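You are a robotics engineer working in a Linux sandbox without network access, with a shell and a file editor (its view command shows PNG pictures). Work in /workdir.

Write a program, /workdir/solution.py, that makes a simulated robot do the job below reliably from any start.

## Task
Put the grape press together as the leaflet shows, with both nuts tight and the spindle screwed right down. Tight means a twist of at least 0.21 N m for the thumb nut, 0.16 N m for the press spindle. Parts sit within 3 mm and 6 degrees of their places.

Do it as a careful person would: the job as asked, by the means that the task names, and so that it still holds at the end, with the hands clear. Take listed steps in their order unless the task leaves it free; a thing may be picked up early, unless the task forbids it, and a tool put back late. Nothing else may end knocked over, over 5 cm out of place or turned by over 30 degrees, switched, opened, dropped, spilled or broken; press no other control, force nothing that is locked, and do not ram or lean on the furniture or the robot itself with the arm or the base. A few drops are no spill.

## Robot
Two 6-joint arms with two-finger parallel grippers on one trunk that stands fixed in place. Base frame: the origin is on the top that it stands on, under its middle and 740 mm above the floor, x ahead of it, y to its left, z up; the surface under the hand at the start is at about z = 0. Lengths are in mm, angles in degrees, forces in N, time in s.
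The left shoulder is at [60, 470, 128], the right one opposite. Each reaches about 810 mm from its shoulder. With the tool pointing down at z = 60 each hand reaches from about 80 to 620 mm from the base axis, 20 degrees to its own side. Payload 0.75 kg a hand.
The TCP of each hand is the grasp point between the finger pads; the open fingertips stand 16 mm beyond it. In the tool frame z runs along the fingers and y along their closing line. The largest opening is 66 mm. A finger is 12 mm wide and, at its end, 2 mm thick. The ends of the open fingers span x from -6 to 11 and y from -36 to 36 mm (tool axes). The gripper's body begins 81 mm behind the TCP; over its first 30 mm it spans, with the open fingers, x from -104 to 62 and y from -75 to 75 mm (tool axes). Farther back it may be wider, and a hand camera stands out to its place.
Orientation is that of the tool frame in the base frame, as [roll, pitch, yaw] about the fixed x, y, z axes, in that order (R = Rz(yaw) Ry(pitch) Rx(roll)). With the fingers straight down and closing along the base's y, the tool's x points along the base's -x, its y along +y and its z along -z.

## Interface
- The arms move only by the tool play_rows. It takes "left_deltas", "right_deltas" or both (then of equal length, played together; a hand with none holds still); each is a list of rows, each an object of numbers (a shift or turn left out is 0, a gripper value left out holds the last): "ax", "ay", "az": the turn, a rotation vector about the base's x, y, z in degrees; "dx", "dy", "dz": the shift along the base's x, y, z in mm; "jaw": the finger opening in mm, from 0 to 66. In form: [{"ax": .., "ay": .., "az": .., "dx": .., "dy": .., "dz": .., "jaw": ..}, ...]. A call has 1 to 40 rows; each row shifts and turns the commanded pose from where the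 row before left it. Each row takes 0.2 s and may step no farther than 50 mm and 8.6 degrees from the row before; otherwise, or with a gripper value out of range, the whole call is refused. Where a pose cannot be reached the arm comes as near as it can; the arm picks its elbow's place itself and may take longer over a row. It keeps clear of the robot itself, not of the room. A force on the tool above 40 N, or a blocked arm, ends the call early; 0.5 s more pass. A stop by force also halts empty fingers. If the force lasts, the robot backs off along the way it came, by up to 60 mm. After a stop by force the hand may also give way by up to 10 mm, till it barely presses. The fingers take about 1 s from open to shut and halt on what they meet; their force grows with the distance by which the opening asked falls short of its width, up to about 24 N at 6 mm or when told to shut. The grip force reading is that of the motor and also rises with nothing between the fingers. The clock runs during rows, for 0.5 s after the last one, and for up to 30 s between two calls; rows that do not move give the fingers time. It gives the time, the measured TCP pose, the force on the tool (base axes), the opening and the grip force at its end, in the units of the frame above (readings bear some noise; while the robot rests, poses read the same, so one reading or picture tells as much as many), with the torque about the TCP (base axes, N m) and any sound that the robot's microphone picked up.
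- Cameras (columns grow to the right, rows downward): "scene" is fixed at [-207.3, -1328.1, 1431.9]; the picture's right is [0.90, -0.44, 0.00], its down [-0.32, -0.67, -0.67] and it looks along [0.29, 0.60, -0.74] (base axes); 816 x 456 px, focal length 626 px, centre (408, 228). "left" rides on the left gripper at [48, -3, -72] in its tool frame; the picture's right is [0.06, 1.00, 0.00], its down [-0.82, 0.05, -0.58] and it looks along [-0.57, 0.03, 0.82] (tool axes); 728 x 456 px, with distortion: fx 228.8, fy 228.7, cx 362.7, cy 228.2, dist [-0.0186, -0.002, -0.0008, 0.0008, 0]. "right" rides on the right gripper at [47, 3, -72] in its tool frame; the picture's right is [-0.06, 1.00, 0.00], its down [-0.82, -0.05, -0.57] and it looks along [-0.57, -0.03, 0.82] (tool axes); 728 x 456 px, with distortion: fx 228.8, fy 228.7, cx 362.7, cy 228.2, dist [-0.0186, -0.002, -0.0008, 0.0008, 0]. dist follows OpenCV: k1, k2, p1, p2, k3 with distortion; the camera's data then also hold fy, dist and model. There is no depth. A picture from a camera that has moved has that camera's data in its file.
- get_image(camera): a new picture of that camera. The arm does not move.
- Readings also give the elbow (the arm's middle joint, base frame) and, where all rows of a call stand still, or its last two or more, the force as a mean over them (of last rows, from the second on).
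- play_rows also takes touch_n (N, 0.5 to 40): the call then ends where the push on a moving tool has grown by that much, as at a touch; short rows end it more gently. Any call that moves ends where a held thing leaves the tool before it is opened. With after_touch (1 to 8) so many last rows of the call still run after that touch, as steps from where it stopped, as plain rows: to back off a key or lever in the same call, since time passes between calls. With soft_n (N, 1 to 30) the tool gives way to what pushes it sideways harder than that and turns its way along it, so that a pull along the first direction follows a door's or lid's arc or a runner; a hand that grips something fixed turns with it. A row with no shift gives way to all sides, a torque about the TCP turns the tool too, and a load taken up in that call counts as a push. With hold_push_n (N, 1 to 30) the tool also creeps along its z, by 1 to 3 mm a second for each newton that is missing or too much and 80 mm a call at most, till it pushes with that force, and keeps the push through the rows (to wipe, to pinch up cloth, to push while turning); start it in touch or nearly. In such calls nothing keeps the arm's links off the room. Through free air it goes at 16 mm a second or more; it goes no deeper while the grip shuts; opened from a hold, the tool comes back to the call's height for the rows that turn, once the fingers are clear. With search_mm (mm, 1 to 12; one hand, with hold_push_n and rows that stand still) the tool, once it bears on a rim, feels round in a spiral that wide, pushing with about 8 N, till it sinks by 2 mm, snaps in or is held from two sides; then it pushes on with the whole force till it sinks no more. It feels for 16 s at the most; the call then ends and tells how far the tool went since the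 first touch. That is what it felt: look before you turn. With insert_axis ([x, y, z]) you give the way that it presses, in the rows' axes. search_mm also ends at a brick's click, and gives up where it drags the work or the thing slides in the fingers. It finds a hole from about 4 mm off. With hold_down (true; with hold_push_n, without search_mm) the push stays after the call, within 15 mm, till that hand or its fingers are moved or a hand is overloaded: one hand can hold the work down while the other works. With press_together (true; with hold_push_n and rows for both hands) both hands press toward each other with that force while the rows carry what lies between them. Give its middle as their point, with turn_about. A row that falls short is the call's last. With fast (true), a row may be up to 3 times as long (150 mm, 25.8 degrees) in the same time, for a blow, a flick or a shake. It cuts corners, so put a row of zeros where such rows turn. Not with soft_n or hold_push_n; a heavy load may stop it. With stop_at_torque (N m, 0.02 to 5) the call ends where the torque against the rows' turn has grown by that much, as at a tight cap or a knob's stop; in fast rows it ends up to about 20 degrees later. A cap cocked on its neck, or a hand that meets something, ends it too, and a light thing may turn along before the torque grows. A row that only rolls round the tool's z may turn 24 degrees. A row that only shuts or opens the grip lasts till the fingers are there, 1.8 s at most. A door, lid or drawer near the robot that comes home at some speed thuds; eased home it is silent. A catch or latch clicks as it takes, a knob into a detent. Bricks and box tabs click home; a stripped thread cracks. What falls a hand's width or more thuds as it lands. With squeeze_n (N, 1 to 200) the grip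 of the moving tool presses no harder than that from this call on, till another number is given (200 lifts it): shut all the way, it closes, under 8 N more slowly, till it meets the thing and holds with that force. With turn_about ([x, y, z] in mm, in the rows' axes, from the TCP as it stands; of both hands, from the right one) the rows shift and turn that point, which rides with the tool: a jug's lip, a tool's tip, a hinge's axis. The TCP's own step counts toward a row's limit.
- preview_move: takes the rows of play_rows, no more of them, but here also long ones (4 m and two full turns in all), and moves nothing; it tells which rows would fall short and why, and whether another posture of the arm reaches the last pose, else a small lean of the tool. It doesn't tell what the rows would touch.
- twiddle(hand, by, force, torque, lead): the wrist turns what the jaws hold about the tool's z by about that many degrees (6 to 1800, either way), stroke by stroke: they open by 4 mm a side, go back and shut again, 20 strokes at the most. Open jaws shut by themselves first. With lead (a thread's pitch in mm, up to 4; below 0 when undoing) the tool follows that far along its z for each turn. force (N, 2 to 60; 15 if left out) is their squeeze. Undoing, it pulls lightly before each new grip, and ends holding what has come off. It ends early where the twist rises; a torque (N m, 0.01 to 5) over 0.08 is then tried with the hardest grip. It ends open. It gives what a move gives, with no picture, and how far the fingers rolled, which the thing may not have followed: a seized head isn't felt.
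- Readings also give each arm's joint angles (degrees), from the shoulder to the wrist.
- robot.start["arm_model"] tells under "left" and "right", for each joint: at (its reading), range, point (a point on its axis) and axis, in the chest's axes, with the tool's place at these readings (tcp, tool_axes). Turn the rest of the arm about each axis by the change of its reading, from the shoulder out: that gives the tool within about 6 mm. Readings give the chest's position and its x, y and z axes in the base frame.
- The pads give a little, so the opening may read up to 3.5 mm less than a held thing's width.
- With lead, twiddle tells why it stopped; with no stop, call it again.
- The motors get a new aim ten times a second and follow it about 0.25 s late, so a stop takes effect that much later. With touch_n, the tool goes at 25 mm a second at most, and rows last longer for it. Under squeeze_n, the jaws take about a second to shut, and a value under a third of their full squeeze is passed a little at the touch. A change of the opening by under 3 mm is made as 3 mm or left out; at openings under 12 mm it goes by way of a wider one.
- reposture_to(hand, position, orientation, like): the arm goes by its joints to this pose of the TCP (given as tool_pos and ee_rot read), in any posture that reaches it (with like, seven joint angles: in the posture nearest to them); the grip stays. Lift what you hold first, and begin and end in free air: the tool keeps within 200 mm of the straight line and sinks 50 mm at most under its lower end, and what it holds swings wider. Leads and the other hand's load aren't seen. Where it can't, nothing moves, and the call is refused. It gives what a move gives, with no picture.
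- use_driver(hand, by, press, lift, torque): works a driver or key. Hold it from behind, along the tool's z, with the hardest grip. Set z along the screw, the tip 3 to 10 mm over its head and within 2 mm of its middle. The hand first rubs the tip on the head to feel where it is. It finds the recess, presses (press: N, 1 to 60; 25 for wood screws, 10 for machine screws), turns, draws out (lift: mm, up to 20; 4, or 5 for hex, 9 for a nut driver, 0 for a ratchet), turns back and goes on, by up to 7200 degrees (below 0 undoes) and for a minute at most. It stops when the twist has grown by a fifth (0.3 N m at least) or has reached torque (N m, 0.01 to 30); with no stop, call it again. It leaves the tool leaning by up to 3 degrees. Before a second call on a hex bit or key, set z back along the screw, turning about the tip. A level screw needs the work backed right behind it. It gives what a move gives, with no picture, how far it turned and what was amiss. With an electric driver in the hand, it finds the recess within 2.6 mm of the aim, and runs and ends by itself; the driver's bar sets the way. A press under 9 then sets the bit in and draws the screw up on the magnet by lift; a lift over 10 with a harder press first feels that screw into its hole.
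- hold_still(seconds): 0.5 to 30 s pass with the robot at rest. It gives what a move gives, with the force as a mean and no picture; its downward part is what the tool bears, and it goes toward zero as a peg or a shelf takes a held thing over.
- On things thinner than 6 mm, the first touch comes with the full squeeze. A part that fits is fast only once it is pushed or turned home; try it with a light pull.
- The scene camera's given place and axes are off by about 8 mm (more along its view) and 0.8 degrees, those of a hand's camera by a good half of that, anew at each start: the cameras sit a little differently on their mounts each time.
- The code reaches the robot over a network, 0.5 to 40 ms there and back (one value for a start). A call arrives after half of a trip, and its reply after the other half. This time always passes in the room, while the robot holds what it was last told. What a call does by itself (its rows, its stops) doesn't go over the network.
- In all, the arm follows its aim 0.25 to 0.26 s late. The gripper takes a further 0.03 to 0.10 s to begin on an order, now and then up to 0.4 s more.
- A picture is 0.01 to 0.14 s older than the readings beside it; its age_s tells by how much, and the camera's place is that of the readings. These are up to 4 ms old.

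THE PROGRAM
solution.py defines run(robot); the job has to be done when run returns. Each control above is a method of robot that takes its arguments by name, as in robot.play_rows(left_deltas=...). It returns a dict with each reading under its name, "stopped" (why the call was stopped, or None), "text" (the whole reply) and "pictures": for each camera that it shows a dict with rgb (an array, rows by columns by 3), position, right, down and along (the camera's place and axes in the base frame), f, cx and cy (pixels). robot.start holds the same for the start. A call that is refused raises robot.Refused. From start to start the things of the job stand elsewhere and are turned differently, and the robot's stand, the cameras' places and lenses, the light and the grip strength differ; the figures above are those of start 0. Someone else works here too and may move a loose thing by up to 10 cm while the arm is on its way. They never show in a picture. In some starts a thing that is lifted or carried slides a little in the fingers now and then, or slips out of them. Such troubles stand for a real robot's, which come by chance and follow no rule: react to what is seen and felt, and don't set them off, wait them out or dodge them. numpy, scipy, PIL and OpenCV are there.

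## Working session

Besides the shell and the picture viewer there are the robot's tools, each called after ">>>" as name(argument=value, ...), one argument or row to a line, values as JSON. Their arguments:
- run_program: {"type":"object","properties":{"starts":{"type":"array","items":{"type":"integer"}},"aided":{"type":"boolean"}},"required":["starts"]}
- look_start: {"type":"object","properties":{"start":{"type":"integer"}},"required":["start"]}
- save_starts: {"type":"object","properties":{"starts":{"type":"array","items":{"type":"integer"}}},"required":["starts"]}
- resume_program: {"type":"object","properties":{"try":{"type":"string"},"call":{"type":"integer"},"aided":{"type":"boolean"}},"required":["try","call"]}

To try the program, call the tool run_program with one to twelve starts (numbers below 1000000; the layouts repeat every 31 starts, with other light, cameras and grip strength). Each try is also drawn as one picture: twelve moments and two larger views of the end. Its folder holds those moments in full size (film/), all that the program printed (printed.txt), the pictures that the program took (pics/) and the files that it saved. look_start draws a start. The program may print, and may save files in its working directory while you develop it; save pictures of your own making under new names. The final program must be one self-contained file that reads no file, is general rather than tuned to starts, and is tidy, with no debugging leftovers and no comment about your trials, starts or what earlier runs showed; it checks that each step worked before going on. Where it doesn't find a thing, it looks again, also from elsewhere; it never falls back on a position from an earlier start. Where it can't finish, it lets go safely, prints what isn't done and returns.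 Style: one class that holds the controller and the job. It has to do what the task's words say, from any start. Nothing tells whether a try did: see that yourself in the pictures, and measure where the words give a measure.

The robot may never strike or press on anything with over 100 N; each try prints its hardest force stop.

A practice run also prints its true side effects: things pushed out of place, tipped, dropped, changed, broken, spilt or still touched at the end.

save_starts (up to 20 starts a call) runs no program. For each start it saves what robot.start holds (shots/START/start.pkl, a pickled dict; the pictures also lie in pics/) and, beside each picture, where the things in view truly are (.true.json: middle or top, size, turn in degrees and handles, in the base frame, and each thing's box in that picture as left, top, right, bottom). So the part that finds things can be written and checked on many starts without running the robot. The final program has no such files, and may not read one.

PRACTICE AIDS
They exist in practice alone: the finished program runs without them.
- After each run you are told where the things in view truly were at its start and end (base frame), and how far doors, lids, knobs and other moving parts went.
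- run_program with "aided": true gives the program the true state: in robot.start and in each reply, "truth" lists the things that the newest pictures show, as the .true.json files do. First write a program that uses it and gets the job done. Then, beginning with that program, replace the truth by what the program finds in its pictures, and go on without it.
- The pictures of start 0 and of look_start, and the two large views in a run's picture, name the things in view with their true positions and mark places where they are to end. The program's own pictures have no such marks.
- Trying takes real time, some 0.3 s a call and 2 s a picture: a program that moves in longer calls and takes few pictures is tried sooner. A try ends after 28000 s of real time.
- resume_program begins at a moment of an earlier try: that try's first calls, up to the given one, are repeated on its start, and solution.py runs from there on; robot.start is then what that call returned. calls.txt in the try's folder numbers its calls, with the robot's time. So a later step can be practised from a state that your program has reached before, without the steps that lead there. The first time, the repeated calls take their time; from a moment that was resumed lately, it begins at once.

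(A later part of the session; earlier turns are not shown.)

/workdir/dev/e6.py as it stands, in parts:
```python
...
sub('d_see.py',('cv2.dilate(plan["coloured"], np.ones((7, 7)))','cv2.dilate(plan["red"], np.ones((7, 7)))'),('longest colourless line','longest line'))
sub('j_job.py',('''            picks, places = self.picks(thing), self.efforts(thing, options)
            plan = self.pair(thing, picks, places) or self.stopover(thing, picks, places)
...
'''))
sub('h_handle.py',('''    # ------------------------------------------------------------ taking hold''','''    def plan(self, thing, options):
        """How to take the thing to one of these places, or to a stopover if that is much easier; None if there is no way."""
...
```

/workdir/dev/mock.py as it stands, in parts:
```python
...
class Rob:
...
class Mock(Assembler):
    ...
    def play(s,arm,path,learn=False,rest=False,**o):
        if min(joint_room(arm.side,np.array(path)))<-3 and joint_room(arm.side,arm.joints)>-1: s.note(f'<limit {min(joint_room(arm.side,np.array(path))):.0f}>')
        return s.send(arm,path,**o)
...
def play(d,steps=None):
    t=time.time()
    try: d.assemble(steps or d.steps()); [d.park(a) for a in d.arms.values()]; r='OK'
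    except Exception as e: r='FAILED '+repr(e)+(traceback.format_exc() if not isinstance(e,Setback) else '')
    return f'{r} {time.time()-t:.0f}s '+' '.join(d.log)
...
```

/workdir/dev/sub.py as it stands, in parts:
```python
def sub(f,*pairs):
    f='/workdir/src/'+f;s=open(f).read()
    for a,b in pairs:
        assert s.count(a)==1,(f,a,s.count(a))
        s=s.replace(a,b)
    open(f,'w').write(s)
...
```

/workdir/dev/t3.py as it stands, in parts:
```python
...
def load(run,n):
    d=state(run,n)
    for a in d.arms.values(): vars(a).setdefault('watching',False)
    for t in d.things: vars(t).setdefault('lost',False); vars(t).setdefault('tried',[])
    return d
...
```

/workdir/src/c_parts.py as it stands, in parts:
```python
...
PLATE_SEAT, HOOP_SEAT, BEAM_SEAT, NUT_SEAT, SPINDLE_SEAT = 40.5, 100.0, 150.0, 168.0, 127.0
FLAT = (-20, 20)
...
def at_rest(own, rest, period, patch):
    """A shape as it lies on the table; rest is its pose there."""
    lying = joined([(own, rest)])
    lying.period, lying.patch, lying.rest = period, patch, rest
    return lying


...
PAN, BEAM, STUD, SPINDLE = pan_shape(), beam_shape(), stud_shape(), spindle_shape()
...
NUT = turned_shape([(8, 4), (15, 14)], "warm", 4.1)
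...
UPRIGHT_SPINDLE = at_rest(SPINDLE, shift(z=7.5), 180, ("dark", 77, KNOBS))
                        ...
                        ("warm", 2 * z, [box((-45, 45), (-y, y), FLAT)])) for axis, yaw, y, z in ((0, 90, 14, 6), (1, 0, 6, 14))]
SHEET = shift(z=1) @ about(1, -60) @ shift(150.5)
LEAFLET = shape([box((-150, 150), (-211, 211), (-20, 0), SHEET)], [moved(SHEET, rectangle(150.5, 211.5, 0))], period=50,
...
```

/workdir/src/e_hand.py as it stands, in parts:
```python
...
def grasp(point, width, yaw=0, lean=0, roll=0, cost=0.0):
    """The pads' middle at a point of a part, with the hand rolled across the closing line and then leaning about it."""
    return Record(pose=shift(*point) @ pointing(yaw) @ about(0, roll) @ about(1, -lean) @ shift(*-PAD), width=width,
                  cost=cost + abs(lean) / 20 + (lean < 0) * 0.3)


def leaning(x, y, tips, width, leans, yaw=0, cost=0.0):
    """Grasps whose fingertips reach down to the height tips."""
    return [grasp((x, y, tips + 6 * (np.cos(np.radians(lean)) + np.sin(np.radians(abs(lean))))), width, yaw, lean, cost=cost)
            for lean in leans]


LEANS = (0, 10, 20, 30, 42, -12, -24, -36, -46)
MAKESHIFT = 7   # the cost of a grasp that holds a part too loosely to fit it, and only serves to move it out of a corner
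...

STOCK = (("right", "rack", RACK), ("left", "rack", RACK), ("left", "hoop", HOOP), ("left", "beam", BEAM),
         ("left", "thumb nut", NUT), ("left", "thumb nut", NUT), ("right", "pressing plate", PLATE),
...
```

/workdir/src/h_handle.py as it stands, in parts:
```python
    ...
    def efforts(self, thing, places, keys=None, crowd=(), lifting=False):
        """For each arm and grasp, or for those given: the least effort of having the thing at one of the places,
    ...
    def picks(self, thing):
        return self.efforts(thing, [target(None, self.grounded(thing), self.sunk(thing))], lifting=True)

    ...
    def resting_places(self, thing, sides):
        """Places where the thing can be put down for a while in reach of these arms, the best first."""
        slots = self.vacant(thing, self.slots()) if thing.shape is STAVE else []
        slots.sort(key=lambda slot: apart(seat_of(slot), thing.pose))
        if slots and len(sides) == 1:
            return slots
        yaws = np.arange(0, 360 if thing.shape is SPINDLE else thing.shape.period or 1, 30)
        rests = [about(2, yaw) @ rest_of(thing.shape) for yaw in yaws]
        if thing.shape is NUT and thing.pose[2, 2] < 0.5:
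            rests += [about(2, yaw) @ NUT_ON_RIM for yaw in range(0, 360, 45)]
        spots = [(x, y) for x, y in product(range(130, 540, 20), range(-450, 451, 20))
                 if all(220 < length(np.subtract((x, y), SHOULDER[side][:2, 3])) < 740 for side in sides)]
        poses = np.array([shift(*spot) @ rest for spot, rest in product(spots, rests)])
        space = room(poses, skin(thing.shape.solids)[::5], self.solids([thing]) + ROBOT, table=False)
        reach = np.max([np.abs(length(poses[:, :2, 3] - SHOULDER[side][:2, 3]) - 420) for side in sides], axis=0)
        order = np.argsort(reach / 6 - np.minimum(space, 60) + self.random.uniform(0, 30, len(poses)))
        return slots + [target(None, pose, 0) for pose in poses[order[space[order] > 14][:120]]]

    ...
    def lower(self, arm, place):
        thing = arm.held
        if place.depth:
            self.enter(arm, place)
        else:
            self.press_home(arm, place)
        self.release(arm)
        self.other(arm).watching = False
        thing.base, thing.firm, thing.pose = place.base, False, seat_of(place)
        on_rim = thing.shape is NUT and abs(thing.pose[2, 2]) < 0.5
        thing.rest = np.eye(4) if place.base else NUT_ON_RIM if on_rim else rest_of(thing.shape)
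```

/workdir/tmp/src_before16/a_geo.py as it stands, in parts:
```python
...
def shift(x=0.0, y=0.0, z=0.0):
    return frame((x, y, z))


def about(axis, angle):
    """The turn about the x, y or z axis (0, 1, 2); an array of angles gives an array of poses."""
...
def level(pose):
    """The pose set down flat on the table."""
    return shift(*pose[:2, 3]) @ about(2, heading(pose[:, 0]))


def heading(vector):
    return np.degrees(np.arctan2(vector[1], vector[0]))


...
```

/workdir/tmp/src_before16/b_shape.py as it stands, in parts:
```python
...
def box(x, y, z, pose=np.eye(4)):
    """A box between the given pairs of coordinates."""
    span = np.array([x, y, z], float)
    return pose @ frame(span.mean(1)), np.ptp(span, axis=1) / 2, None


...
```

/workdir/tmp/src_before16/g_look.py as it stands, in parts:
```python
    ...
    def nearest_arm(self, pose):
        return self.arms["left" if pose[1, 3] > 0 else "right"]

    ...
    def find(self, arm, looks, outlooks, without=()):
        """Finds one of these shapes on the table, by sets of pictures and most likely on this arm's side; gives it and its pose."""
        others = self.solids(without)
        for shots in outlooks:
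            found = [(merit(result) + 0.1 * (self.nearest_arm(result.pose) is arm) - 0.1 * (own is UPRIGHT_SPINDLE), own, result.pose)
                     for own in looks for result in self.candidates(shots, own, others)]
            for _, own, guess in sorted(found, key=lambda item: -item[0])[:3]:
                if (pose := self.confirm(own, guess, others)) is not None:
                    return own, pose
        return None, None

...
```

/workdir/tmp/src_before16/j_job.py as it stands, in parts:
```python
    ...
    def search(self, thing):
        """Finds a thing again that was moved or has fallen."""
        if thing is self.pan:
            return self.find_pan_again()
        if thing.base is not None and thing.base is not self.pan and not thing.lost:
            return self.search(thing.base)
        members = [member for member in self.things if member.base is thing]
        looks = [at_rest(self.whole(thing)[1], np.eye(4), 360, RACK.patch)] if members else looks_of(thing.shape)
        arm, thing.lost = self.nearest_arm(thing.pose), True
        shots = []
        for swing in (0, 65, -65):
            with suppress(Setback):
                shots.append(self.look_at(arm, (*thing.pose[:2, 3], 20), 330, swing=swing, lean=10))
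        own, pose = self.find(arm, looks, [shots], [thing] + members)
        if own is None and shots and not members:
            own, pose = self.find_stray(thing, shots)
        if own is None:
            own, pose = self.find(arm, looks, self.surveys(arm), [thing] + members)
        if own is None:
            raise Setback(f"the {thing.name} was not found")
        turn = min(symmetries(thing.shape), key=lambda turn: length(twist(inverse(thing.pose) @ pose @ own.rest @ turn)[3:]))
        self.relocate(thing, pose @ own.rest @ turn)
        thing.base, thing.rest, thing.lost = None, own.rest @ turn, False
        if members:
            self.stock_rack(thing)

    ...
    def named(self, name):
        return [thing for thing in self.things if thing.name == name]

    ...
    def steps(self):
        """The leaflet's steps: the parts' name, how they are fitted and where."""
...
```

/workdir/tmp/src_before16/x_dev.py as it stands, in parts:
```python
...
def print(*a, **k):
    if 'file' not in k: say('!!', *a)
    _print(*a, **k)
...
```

```bash
cd /workdir; cp -r src tmp/src_before17; sed -n 54,88p src/e_hand.py; sed -n 1,200p dev/mock.py | head -70; grep -n "def snap\|def view" -A14 src/g_look.py | head -50
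```

```text
def fits_in(own, pose, others):
    """Whether a shape can be at this pose among the other solids, given how roughly they are known."""
    return bool(room(pose, skin(own.solids), [*others, *ROBOT], table=False) > -9)


def grasp(point, width, yaw=0, lean=0, roll=0, cost=0.0):
    """The pads' middle at a point of a part, with the hand rolled across the closing line and then leaning about it."""
    return Record(pose=shift(*point) @ pointing(yaw) @ about(0, roll) @ about(1, -lean) @ shift(*-PAD), width=width,
                  cost=cost + abs(lean) / 20 + (lean < 0) * 0.3)


def leaning(x, y, tips, width, leans, yaw=0, cost=0.0):
    """Grasps whose fingertips reach down to the height tips."""
    return [grasp((x, y, tips + 6 * (np.cos(np.radians(lean)) + np.sin(np.radians(abs(lean))))), width, yaw, lean, cost=cost)
            for lean in leans]


LEANS = (0, 10, 20, 30, 42, -12, -24, -36, -46)
MAKESHIFT = 7   # the cost of a grasp that holds a part too loosely to fit it, and only serves to move it out of a corner
# At a lean of about -28 the hand's camera looks along a stave and cannot see it tip.
STAVE.grasps = (leaning(0, 0, 71, 12, (*LEANS[:6], -17, -42)) + leaning(0, 0, 78, 12, (0, 10), cost=1.5)
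                + leaning(0, 0, 71, 12, (-24, -34), cost=2.5) + leaning(0, 0, 68, 12, (48, 60, -48, -60), cost=1.0)
                + leaning(0, 0, 73, 28, (*LEANS[:6], -19, -36), 90, cost=1.0) + leaning(0, 0, 73, 28, (-27,), 90, cost=3.5)
                + leaning(0, -4, 68, 28, (48, 60), 90, cost=1.0) + leaning(0, 4, 68, 28, (-48, -60), 90, cost=1.0))
DRAIN.grasps = leaning(0, 0, 16, 17, LEANS)
PLATE.grasps = leaning(0, 0, 60, 34, LEANS)
HOOP.grasps = leaning(0, 74.6, 9.5, 19, LEANS) + leaning(0, -74.6, 9.5, 19, LEANS)
BEAM.grasps = leaning(0, 0, 4, 32, (*LEANS, 25, 36))
BEAM.grasps += [hold for yaw in (30, 60, 120, 150) for hold in leaning(0, 0, 20, 28, LEANS[:4], yaw, MAKESHIFT)]
NUT.grasps = leaning(0, 0, 4, 30, LEANS) + leaning(0, 0, 4, 30, (3, 6), cost=3)
# Steep grasps move a nut out of a corner, or turn it over by way of its rim.
NUT.grasps += leaning(0, 0, 4, 30, (48, 53), cost=MAKESHIFT) + [grasp((0, 0, 3.5), 30, 0, lean, cost=MAKESHIFT) for lean in (139, -129)]
# The spindle is taken by its bar. The grasps on its shank serve to move it out of a corner.
SPINDLE.grasps = [grasp((0, -26 - abs(lean) / 10, BAR_HEIGHT), 9, yaw, lean, side * roll, cost=(yaw < 0) * 0.7 + abs(lean) / 12)
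                  for yaw, lean, roll, side in product((90, -90), (0, 18, -18), (52, 66, 90, 115, 128), (-1, 1))]
"""kinematic mock: mock.py layout... (planning only)"""
from t3 import *
import traceback
np.set_printoptions(precision=0,suppress=True,linewidth=200)
class Rob:
    class Refused(Exception): pass
class Mock(Assembler):
    def take_aim(s,arm): arm.sure=True; arm.aim=arm.joints.copy()
    def send(s,arm,aims,jaw=None,**o):
        if jaw is not None: s.set_jaw(arm,jaw)
        if len(aims): arm.joints=np.array(aims[-1]); arm.aim=arm.joints.copy()
        return True
    def play(s,arm,path,learn=False,rest=False,**o):
        if min(joint_room(arm.side,np.array(path)))<-3 and joint_room(arm.side,arm.joints)>-1: s.note(f'<limit {min(joint_room(arm.side,np.array(path))):.0f}>')
        return s.send(arm,path,**o)
    def note(s,t): s.log.append(t)
    def relax(s,arm): pass
    def set_jaw(s,arm,o,**k): arm.gap=o if o else arm.width-1
    def snap(s,arm): return None
    def view(s,shot): return None
    def observe(s,*a,**k): return True
    def behold_member(s,*a): return True
    def last_look(s,*a): return True
    def gauge(s,*a): pass
    def tighten(s,*a): return True,0.4
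    def search(s,thing): s.note('<search>'); thing.lost=False
    def sight(s,arm,base): arm.held.pose=s.tool(arm)@arm.grip; return True
    def wind(s,arm,thing,*a,**k):
        super().wind(arm,thing,*a,**k); return s.height_on_thread(thing)>0
    def pick(s,p):
        s.note(f'{p.thing.name[:3]}.{p.arm.side[0]}{p.width}/{180-tilt(p.thing.pose@p.turn@p.hold):.0f}:{p.cost:.0f}'+('' if p.place.base is s.pan else '>')); super().pick(p)
    def stance(s,t):
        r=super().stance(t); s.note(f'S{r[0].side[0]}{r[2]}'); return r
    def recover(s): s.note('!!'); super().recover()
def layout(k):
    run={0:'030_start0',1:'023_start1',2:'039_start2',3:'039_start3'}.get(k,f'040_start{k}')
    if k==0: run='022_start0'
    if not glob.glob(f'/workdir/runs/{run}'): run=f'043_start{k}'
    D=glob.glob(f'/workdir/runs/{run}')[0]; st=sorted(int(f.split('state')[1][:-4]) for f in glob.glob(D+'/state*.pkl'))[0]
    d=load(run,st); d.__class__=Mock; d.robot=Rob(); d.log=[]; d.wanted=[]; d.mishaps=(Setback,Rob.Refused); d.lever=lambda arm:(True,.5)
    def put(name,own,pose):
        d.things[:]=[t for t in d.things if t.name!=name]; t=d.add(name,own,pose@looks_of(own)[0].rest); t.rest=looks_of(own)[0].rest
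    if k==4: put('spindle',SPINDLE,shift(110,-305)@about(2,-164)); put('drain board',DRAIN,shift(549,-232))
    if k==12: put('spindle',SPINDLE,shift(272,-559)@about(2,-109))
    if k==11: put('leaflet',LEAFLET,shift(606,112))
    d.unknown=[]; d.wall=max(590,d.pan.pose[1,3]+675)
    return d
def play(d,steps=None):
    t=time.time()
    try: d.assemble(steps or d.steps()); [d.park(a) for a in d.arms.values()]; r='OK'
    except Exception as e: r='FAILED '+repr(e)+(traceback.format_exc() if not isinstance(e,Setback) else '')
    return f'{r} {time.time()-t:.0f}s '+' '.join(d.log)
import full; full.MOST_TRIES=4
if __name__=='__main__':
    for k in map(int,sys.argv[1:]): print(k,play(layout(k)),flush=True)
4:    def snap(self, arm):
5-        picture = self.robot.get_image(camera=arm.side)["pictures"][arm.side]
6-        return Record(arm=arm, picture=picture, joints=arm.joints, gap=arm.gap)
7-
8:    def view(self, shot):
9-        arm, tool = shot.arm, self.tool(shot.arm, shot.joints)
10-        return make_view(shot.picture, tool @ arm.mount @ frame(arm.calibration[15:18], arm.calibration[18:]), tool, shot.gap)
11-
12-    def vantage(self, arm, target, distance, swing=0, lean=0, roll=0):
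13-        """Joints from which the camera sees the target, as near to the asked side, lean and roll as can be."""
14-        facing = heading(np.subtract(target[:2], SHOULDER[arm.side][:2, 3])) + swing
15-        solids = self.obstacles(arm)
16-        trials = product((0, 10, -10, 20, -20, 32, -32, 44), (0, 45, -45, 90, -90), (0, 40, 80, 130))
17-        for more, turn, back in sorted(trials, key=lambda trial: np.abs(trial) @ (1, 0.2, 0.3)):
18-            joints = self.posture(arm, camera_on(target, distance + back, pointing(facing + turn, lean + more) @ about(2, roll)))
19-            if joints is not None and self.clearance(arm, joints, solids) > 25:
20-                return joints
21-        raise Setback("no place to look from")
22-
```

```bash
cd /workdir/dev; cat > p17.py <<'E'
from sub import sub
sub('c_parts.py',('SHEET = shift(z=1)','''BEAM_ON_EDGE = at_rest(BEAM, shift(z=15.8) @ about(0, 90) @ shift(z=-9), 360, ("red", 31.6, [box((-132, 132), (-9, 9), FLAT)]))
BEAM_TIPPING = shift(0, -15.8, 3) @ about(0, 45) @ shift(y=15.8)   # let go like this, it sinks onto its underside
SHEET = shift(z=1)'''))
sub('e_hand.py',('NUT.grasps = leaning(0, 0, 4, 30, LEANS)','''BEAM.grasps += [grasp((0, 7, 14), 28, yaw, lean, roll, MAKESHIFT) for yaw, roll in ((0, 90), (180, -90)) for lean in (0, 20, -20)]
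NUT.grasps = leaning(0, 0, 4, 30, LEANS)'''))
sub('h_handle.py',('''        spots = [(x, y)''','''        if thing.shape is BEAM and thing.pose[2, 2] < 0.5:
            rests = [about(2, yaw) @ BEAM_TIPPING for yaw in range(0, 360, 30)]
        spots = [(x, y)'''),
('''        on_rim = thing.shape is NUT''','''        if thing.shape is BEAM and place.base is None:
            thing.pose = level(thing.pose)
        on_rim = thing.shape is NUT'''))
sub('j_job.py',('''        arm, thing.lost = self.nearest_arm(thing.pose), True
''','''        looks += [BEAM_ON_EDGE] if thing.shape is BEAM else []
        arm, thing.lost = self.nearest_arm(thing.pose), True
'''))
sub('g_look.py',('- 0.1 * (own is UPRIGHT_SPINDLE), own, result.pose)','- 0.1 * any(own is rare for rare in RARE_LOOKS), own, result.pose)'))
sub('e_hand.py',('STOCK = (("right"','RARE_LOOKS = (UPRIGHT_SPINDLE, BEAM_ON_EDGE)\nSTOCK = (("right"'))
E
python p17.py; cd ../src; cat build.sh; ./build.sh s8.py; cd ../dev; cat t3.py | head -40; cat > e17.py <<'E'
from mock import *
import full,builtins
np.set_printoptions(precision=2)
for g in BEAM.grasps[-6:]: print(g.pose[:3,2], g.pose[:3,3])
d=load('054_start11',103); d.__class__=Mock; d.robot=Rob(); d.log=[]; d.mishaps=(Setback,Rob.Refused)
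b=d.named('beam')[0]; print(b.pose[:3,3], heading(b.pose[:2,0]))
for pose in (level(b.pose), level(b.pose)@about(2,180), shift(330,300)@about(2,40)):
    d=load('054_start11',103); d.__class__=Mock; d.robot=Rob(); d.log=[]; d.mishaps=(Setback,Rob.Refused); b=d.named('beam')[0]
    b.rest=BEAM_ON_EDGE.rest; b.pose=pose@b.rest; b.lost=False
    print(play(d,d.steps()[4:5]),flush=True)
E
timeout 150 python e17.py
```

```text
#!/bin/bash
# build.sh script.py [run_dir call]  -> development solution.py
cd /workdir/src
cat [a-j]_*.py x_dev.py > ../solution.py
if [ -n "$2" ]; then python -c "
import zlib,base64;print('RESUME=$3;STATE=',repr(base64.b64encode(zlib.compress(open('/workdir/runs/$2/state$3.pkl','rb').read())).decode()))" >> ../solution.py; else echo "RESUME=0;STATE=None" >> ../solution.py; fi
cat $1 >> ../solution.py; python -m py_compile ../solution.py
from full import *
def load(run,n):
    d=state(run,n)
    for a in d.arms.values(): vars(a).setdefault('watching',False)
    for t in d.things: vars(t).setdefault('lost',False); vars(t).setdefault('tried',[])
    return d
if __name__=='__main__':
    d=load('030_start0',658)
    print([(t.name,t.firm,t.base is d.pan) for t in d.things if t.name!='stave'])
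    sp = d.named('spindle')[0]; sp.pose = sp.pose @ shift(z=2); sp.rest = SPINDLE_REST
    t=time.time()
    pk=d.picks(sp); place=target(d.pan, shift(z=139.5), 38.5); pl=d.places(sp,place)
    p=d.pair(sp,pk,pl,place) or d.stopover(sp,pk,pl,place); print(p and (p.arm.side,p.cost,seat_of(p.place)[:3,3]), time.time()-t)
    d=load('023_start0',82) if os.path.exists('/workdir/runs/023_start0/state82.pkl') else load('022_start0',82)
    t=time.time();p=d.next_stave();print(p.arm.side,p.cost,p.key,time.time()-t)
[ 0. -1. -0.] [ 3.5 17.  14. ]
[ 0.34 -0.94 -0.  ] [-0.13 17.59 14.  ]
[-0.34 -0.94 -0.  ] [ 6.71 15.2  14.  ]
[-0. -1. -0.] [-3.5 17.  14. ]
[-0.34 -0.94 -0.  ] [ 0.13 17.59 14.  ]
[ 0.34 -0.94 -0.  ] [-6.71 15.2  14.  ]
Traceback (most recent call last):
  File "/workdir/dev/e17.py", line 5, in <module>
    d=load('054_start11',103); d.__class__=Mock; d.robot=Rob(); d.log=[]; d.mishaps=(Setback,Rob.Refused)
  File "/workdir/dev/t3.py", line 3, in load
    d=state(run,n)
  File "/workdir/dev/full.py", line 10, in state
    d=Assembler.__new__(Assembler); vars(d).update(Up(open(sorted(glob.glob(f'/workdir/runs/{run}*/state{n}.pkl'))[0],'rb')).load()); return d
                                                   ~~~~~~~~~~~~~~~~~~~~~~~~~~~~~~~~~~~~~~~~~~~~~~~~~~~~~~~~~~~~~~~~~~~~~~~~~~~~~~^^
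AttributeError: Can't get attribute 'Refused' on <module '__main__' from '/workdir/dev/e17.py'>
```

```bash
cd /workdir/dev; sed -i '2a class Refused(Exception): pass' e17.py; cat full.py | head -20; (timeout 120 python e17.py 2>&1 | tail -5) ; grep -n "STATE\|RESUME\|def snap\|def view\|\.png" ../src/x_dev.py | head -20; ls ../runs/054_start11/pics | tr '\n' ' ' | cut -c1-900
```

```text
import sys,pickle,glob,time,io,os
os.chdir('/workdir/tmp')
src=''.join(open(f).read() for f in sorted(glob.glob('/workdir/src/[a-j]_*.py')))
exec(compile(src,'src','exec'))
_lib=open('/workdir/dev/lib.py').read(); sys.path.insert(0,'/workdir/dev'); exec(_lib[_lib.index('from mont'):])
SHAPES={k:v for k,v in globals().items() if isinstance(v,Record) and hasattr(v,'solids')}
class Up(pickle.Unpickler):
    def persistent_load(s,k): return SHAPES[k]
def state(run,n):
    d=Assembler.__new__(Assembler); vars(d).update(Up(open(sorted(glob.glob(f'/workdir/runs/{run}*/state{n}.pkl'))[0],'rb')).load()); return d
Setback: no grasp takes the beam to its place.
Setback: no grasp takes the beam to its place.
Setback: no grasp takes the beam to its place.
Setback: no grasp takes the beam to its place.
FAILED RuntimeError('a step was tried too often') 0s !! !! !! !!
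39:    def snap(s, arm):
41:        cv2.imwrite(f'v{shot.n}.png', p['rgb'][..., ::-1]); META[shot.n] = dict(pic={k: v for k, v in p.items() if k != 'rgb'}, side=arm.side, joints=shot.joints, gap=shot.gap, truth=s.robot.truth, grip=arm.grip if arm.held else None)
43:    def view(s, shot):
74:            cv2.imwrite(f'scene{s.robot.n + 1}.png', s.robot.get_image(camera='scene')['pictures']['scene']['rgb'][..., ::-1]); s.truths(*names)
100:    d = Dev.__new__(Dev) if STATE else Dev(Rec(robot, RESUME))
102:        if STATE:
103:            vars(d).update(Up(io.BytesIO(zlib.decompress(base64.b64decode(STATE)))).load()); d.robot = Rec(robot, RESUME); CUR.n = 1; vars(d).setdefault('wall', max(590, d.pan.pose[1, 3] + 675))
000_left.json 000_left.png 000_right.json 000_right.png 000_scene.json 000_scene.png 010_left.json 010_left.png 012_left.json 012_left.png 014_left.json 014_left.png 017_left.json 017_left.png 020_right.json 020_right.png 023_right.json 023_right.png 025_right.json 025_right.png 027_right.json 027_right.png 031_left.json 031_left.png 034_left.json 034_left.png 036_left.json 036_left.png 039_left.json 039_left.png 042_left.json 042_left.png 044_left.json 044_left.png 047_left.json 047_left.png 049_left.json 049_left.png 053_right.json 053_right.png 056_right.json 056_right.png 059_right.json 059_right.png 062_right.json 062_right.png 064_right.json 064_right.png 067_right.json 067_right.png 069_right.json 069_right.png 072_right.json 072_right.png 075_right.json 075_right.png 079_left.json 079_left.png 081_left.json 081_left.png 084_left.json 084_left.png 086_left.json 086_left.png 089_le
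```

```bash
cd /workdir/dev; cat > e17.py <<'E'
from mock import *
import full,builtins
class Refused(Exception): pass
def get():
    d=load('054_start11',103); d.__class__=Mock; d.robot=Rob(); d.log=[]; d.mishaps=(Setback,Rob.Refused); return d,d.named('beam')[0]
d,b=get(); print(b.pose[:3,3], heading(b.pose[:2,0]), [(t.name,t.pose[:3,3]) for t in d.things if t.name!='stave'], d.unknown and len(d.unknown))
P=print; builtins.print=lambda *a,**k:None
for pose in (level(b.pose), level(b.pose)@about(2,180), shift(330,300)@about(2,40)):
    d,b=get(); b.rest=BEAM_ON_EDGE.rest; b.pose=pose@b.rest; b.lost=False
    pk=d.picks(b); P('picks',{k:round(v[0],1) for k,v in pk.items()})
    st=d.resting_places(b,{'left'}); P(len(st), sum(bool(d.efforts(b,[s],pk)) for s in st))
    P(play(d,[(lambda: b.base is d.pan, d.fit_part,'beam',shift(z=BEAM_SEAT),38)]) if 0 else play(d,d.steps()[4:5]),flush=True)
E
timeout 100 python e17.py 2>&1 | tail -14 | cut -c1-600; grep -n "def steps" -A16 ../src/j_job.py
```

```text
[434. 580.   0.] 176.20360851481936 [('pan', array([327.,  76.,   0.])), ('leaflet', array([605., 102.,   0.])), ('rack', array([ 214., -163.,    1.])), ('rack', array([333., 327.,  -0.])), ('hoop', array([486., 323.,  -1.])), ('beam', array([434., 580.,   0.])), ('thumb nut', array([171., 300.,  -2.])), ('thumb nut', array([208., 503.,  -1.])), ('pressing plate', array([ 643., -261.,   -0.])), ('block', array([ 173., -313.,    3.])), ('spindle', array([ 224., -350.,   14.])), ('drain board', array([ 461., -167.,    0.]))] []
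picks {('left', 27): np.float64(5.4), ('left', 28): np.float64(6.8), ('left', 29): np.float64(5.2), ('left', 30): np.float64(3.6), ('left', 31): np.float64(4.5), ('left', 32): np.float64(4.3)}
120 36
OK 2s bea.l28/0:10> bea.l32/10:1
picks {('left', 27): np.float64(3.6), ('left', 28): np.float64(4.5), ('left', 29): np.float64(4.3), ('left', 30): np.float64(5.6), ('left', 31): np.float64(7.0), ('left', 32): np.float64(5.2)}
120 36
OK 2s bea.l28/0:10> bea.l32/10:1
picks {}
120 0
FAILED RuntimeError('a step was tried too often') 0s !! !! !! !!
258:    def steps(self):
259-        """The leaflet's steps: the parts' name, how they are fitted and where."""
260-        return (("drain board", self.fit_part, shift(z=FLOOR), RING_TOP - FLOOR),
261-                ("stave", self.fit_stave),
262-                ("hoop", self.fit_part, shift(z=HOOP_SEAT) @ about(2, 15), 14),
263-                ("pressing plate", self.fit_part, shift(z=PLATE_SEAT), HOOP_SEAT + 18 - PLATE_SEAT),
264-                ("beam", self.fit_part, shift(z=BEAM_SEAT), STUD_TOP - BEAM_SEAT),
265-                ("thumb nut", self.fit_screw, (-POST_RADIUS, POST_RADIUS), STUD_TOP),
266-                ("spindle", self.fit_screw, (0,), BEAM_SEAT + 28))
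267-
268-    def prepare(self):
269-        self.persist(lambda: self.pan is None, self.get_bearings)
270-        self.persist(lambda: len(self.wanted), self.take_stock)
271-
272-    def assemble(self, steps):
273-        for name, step, *details in steps:
274-            self.persist(lambda: len(self.unfitted(name)), step, name, *details)
```

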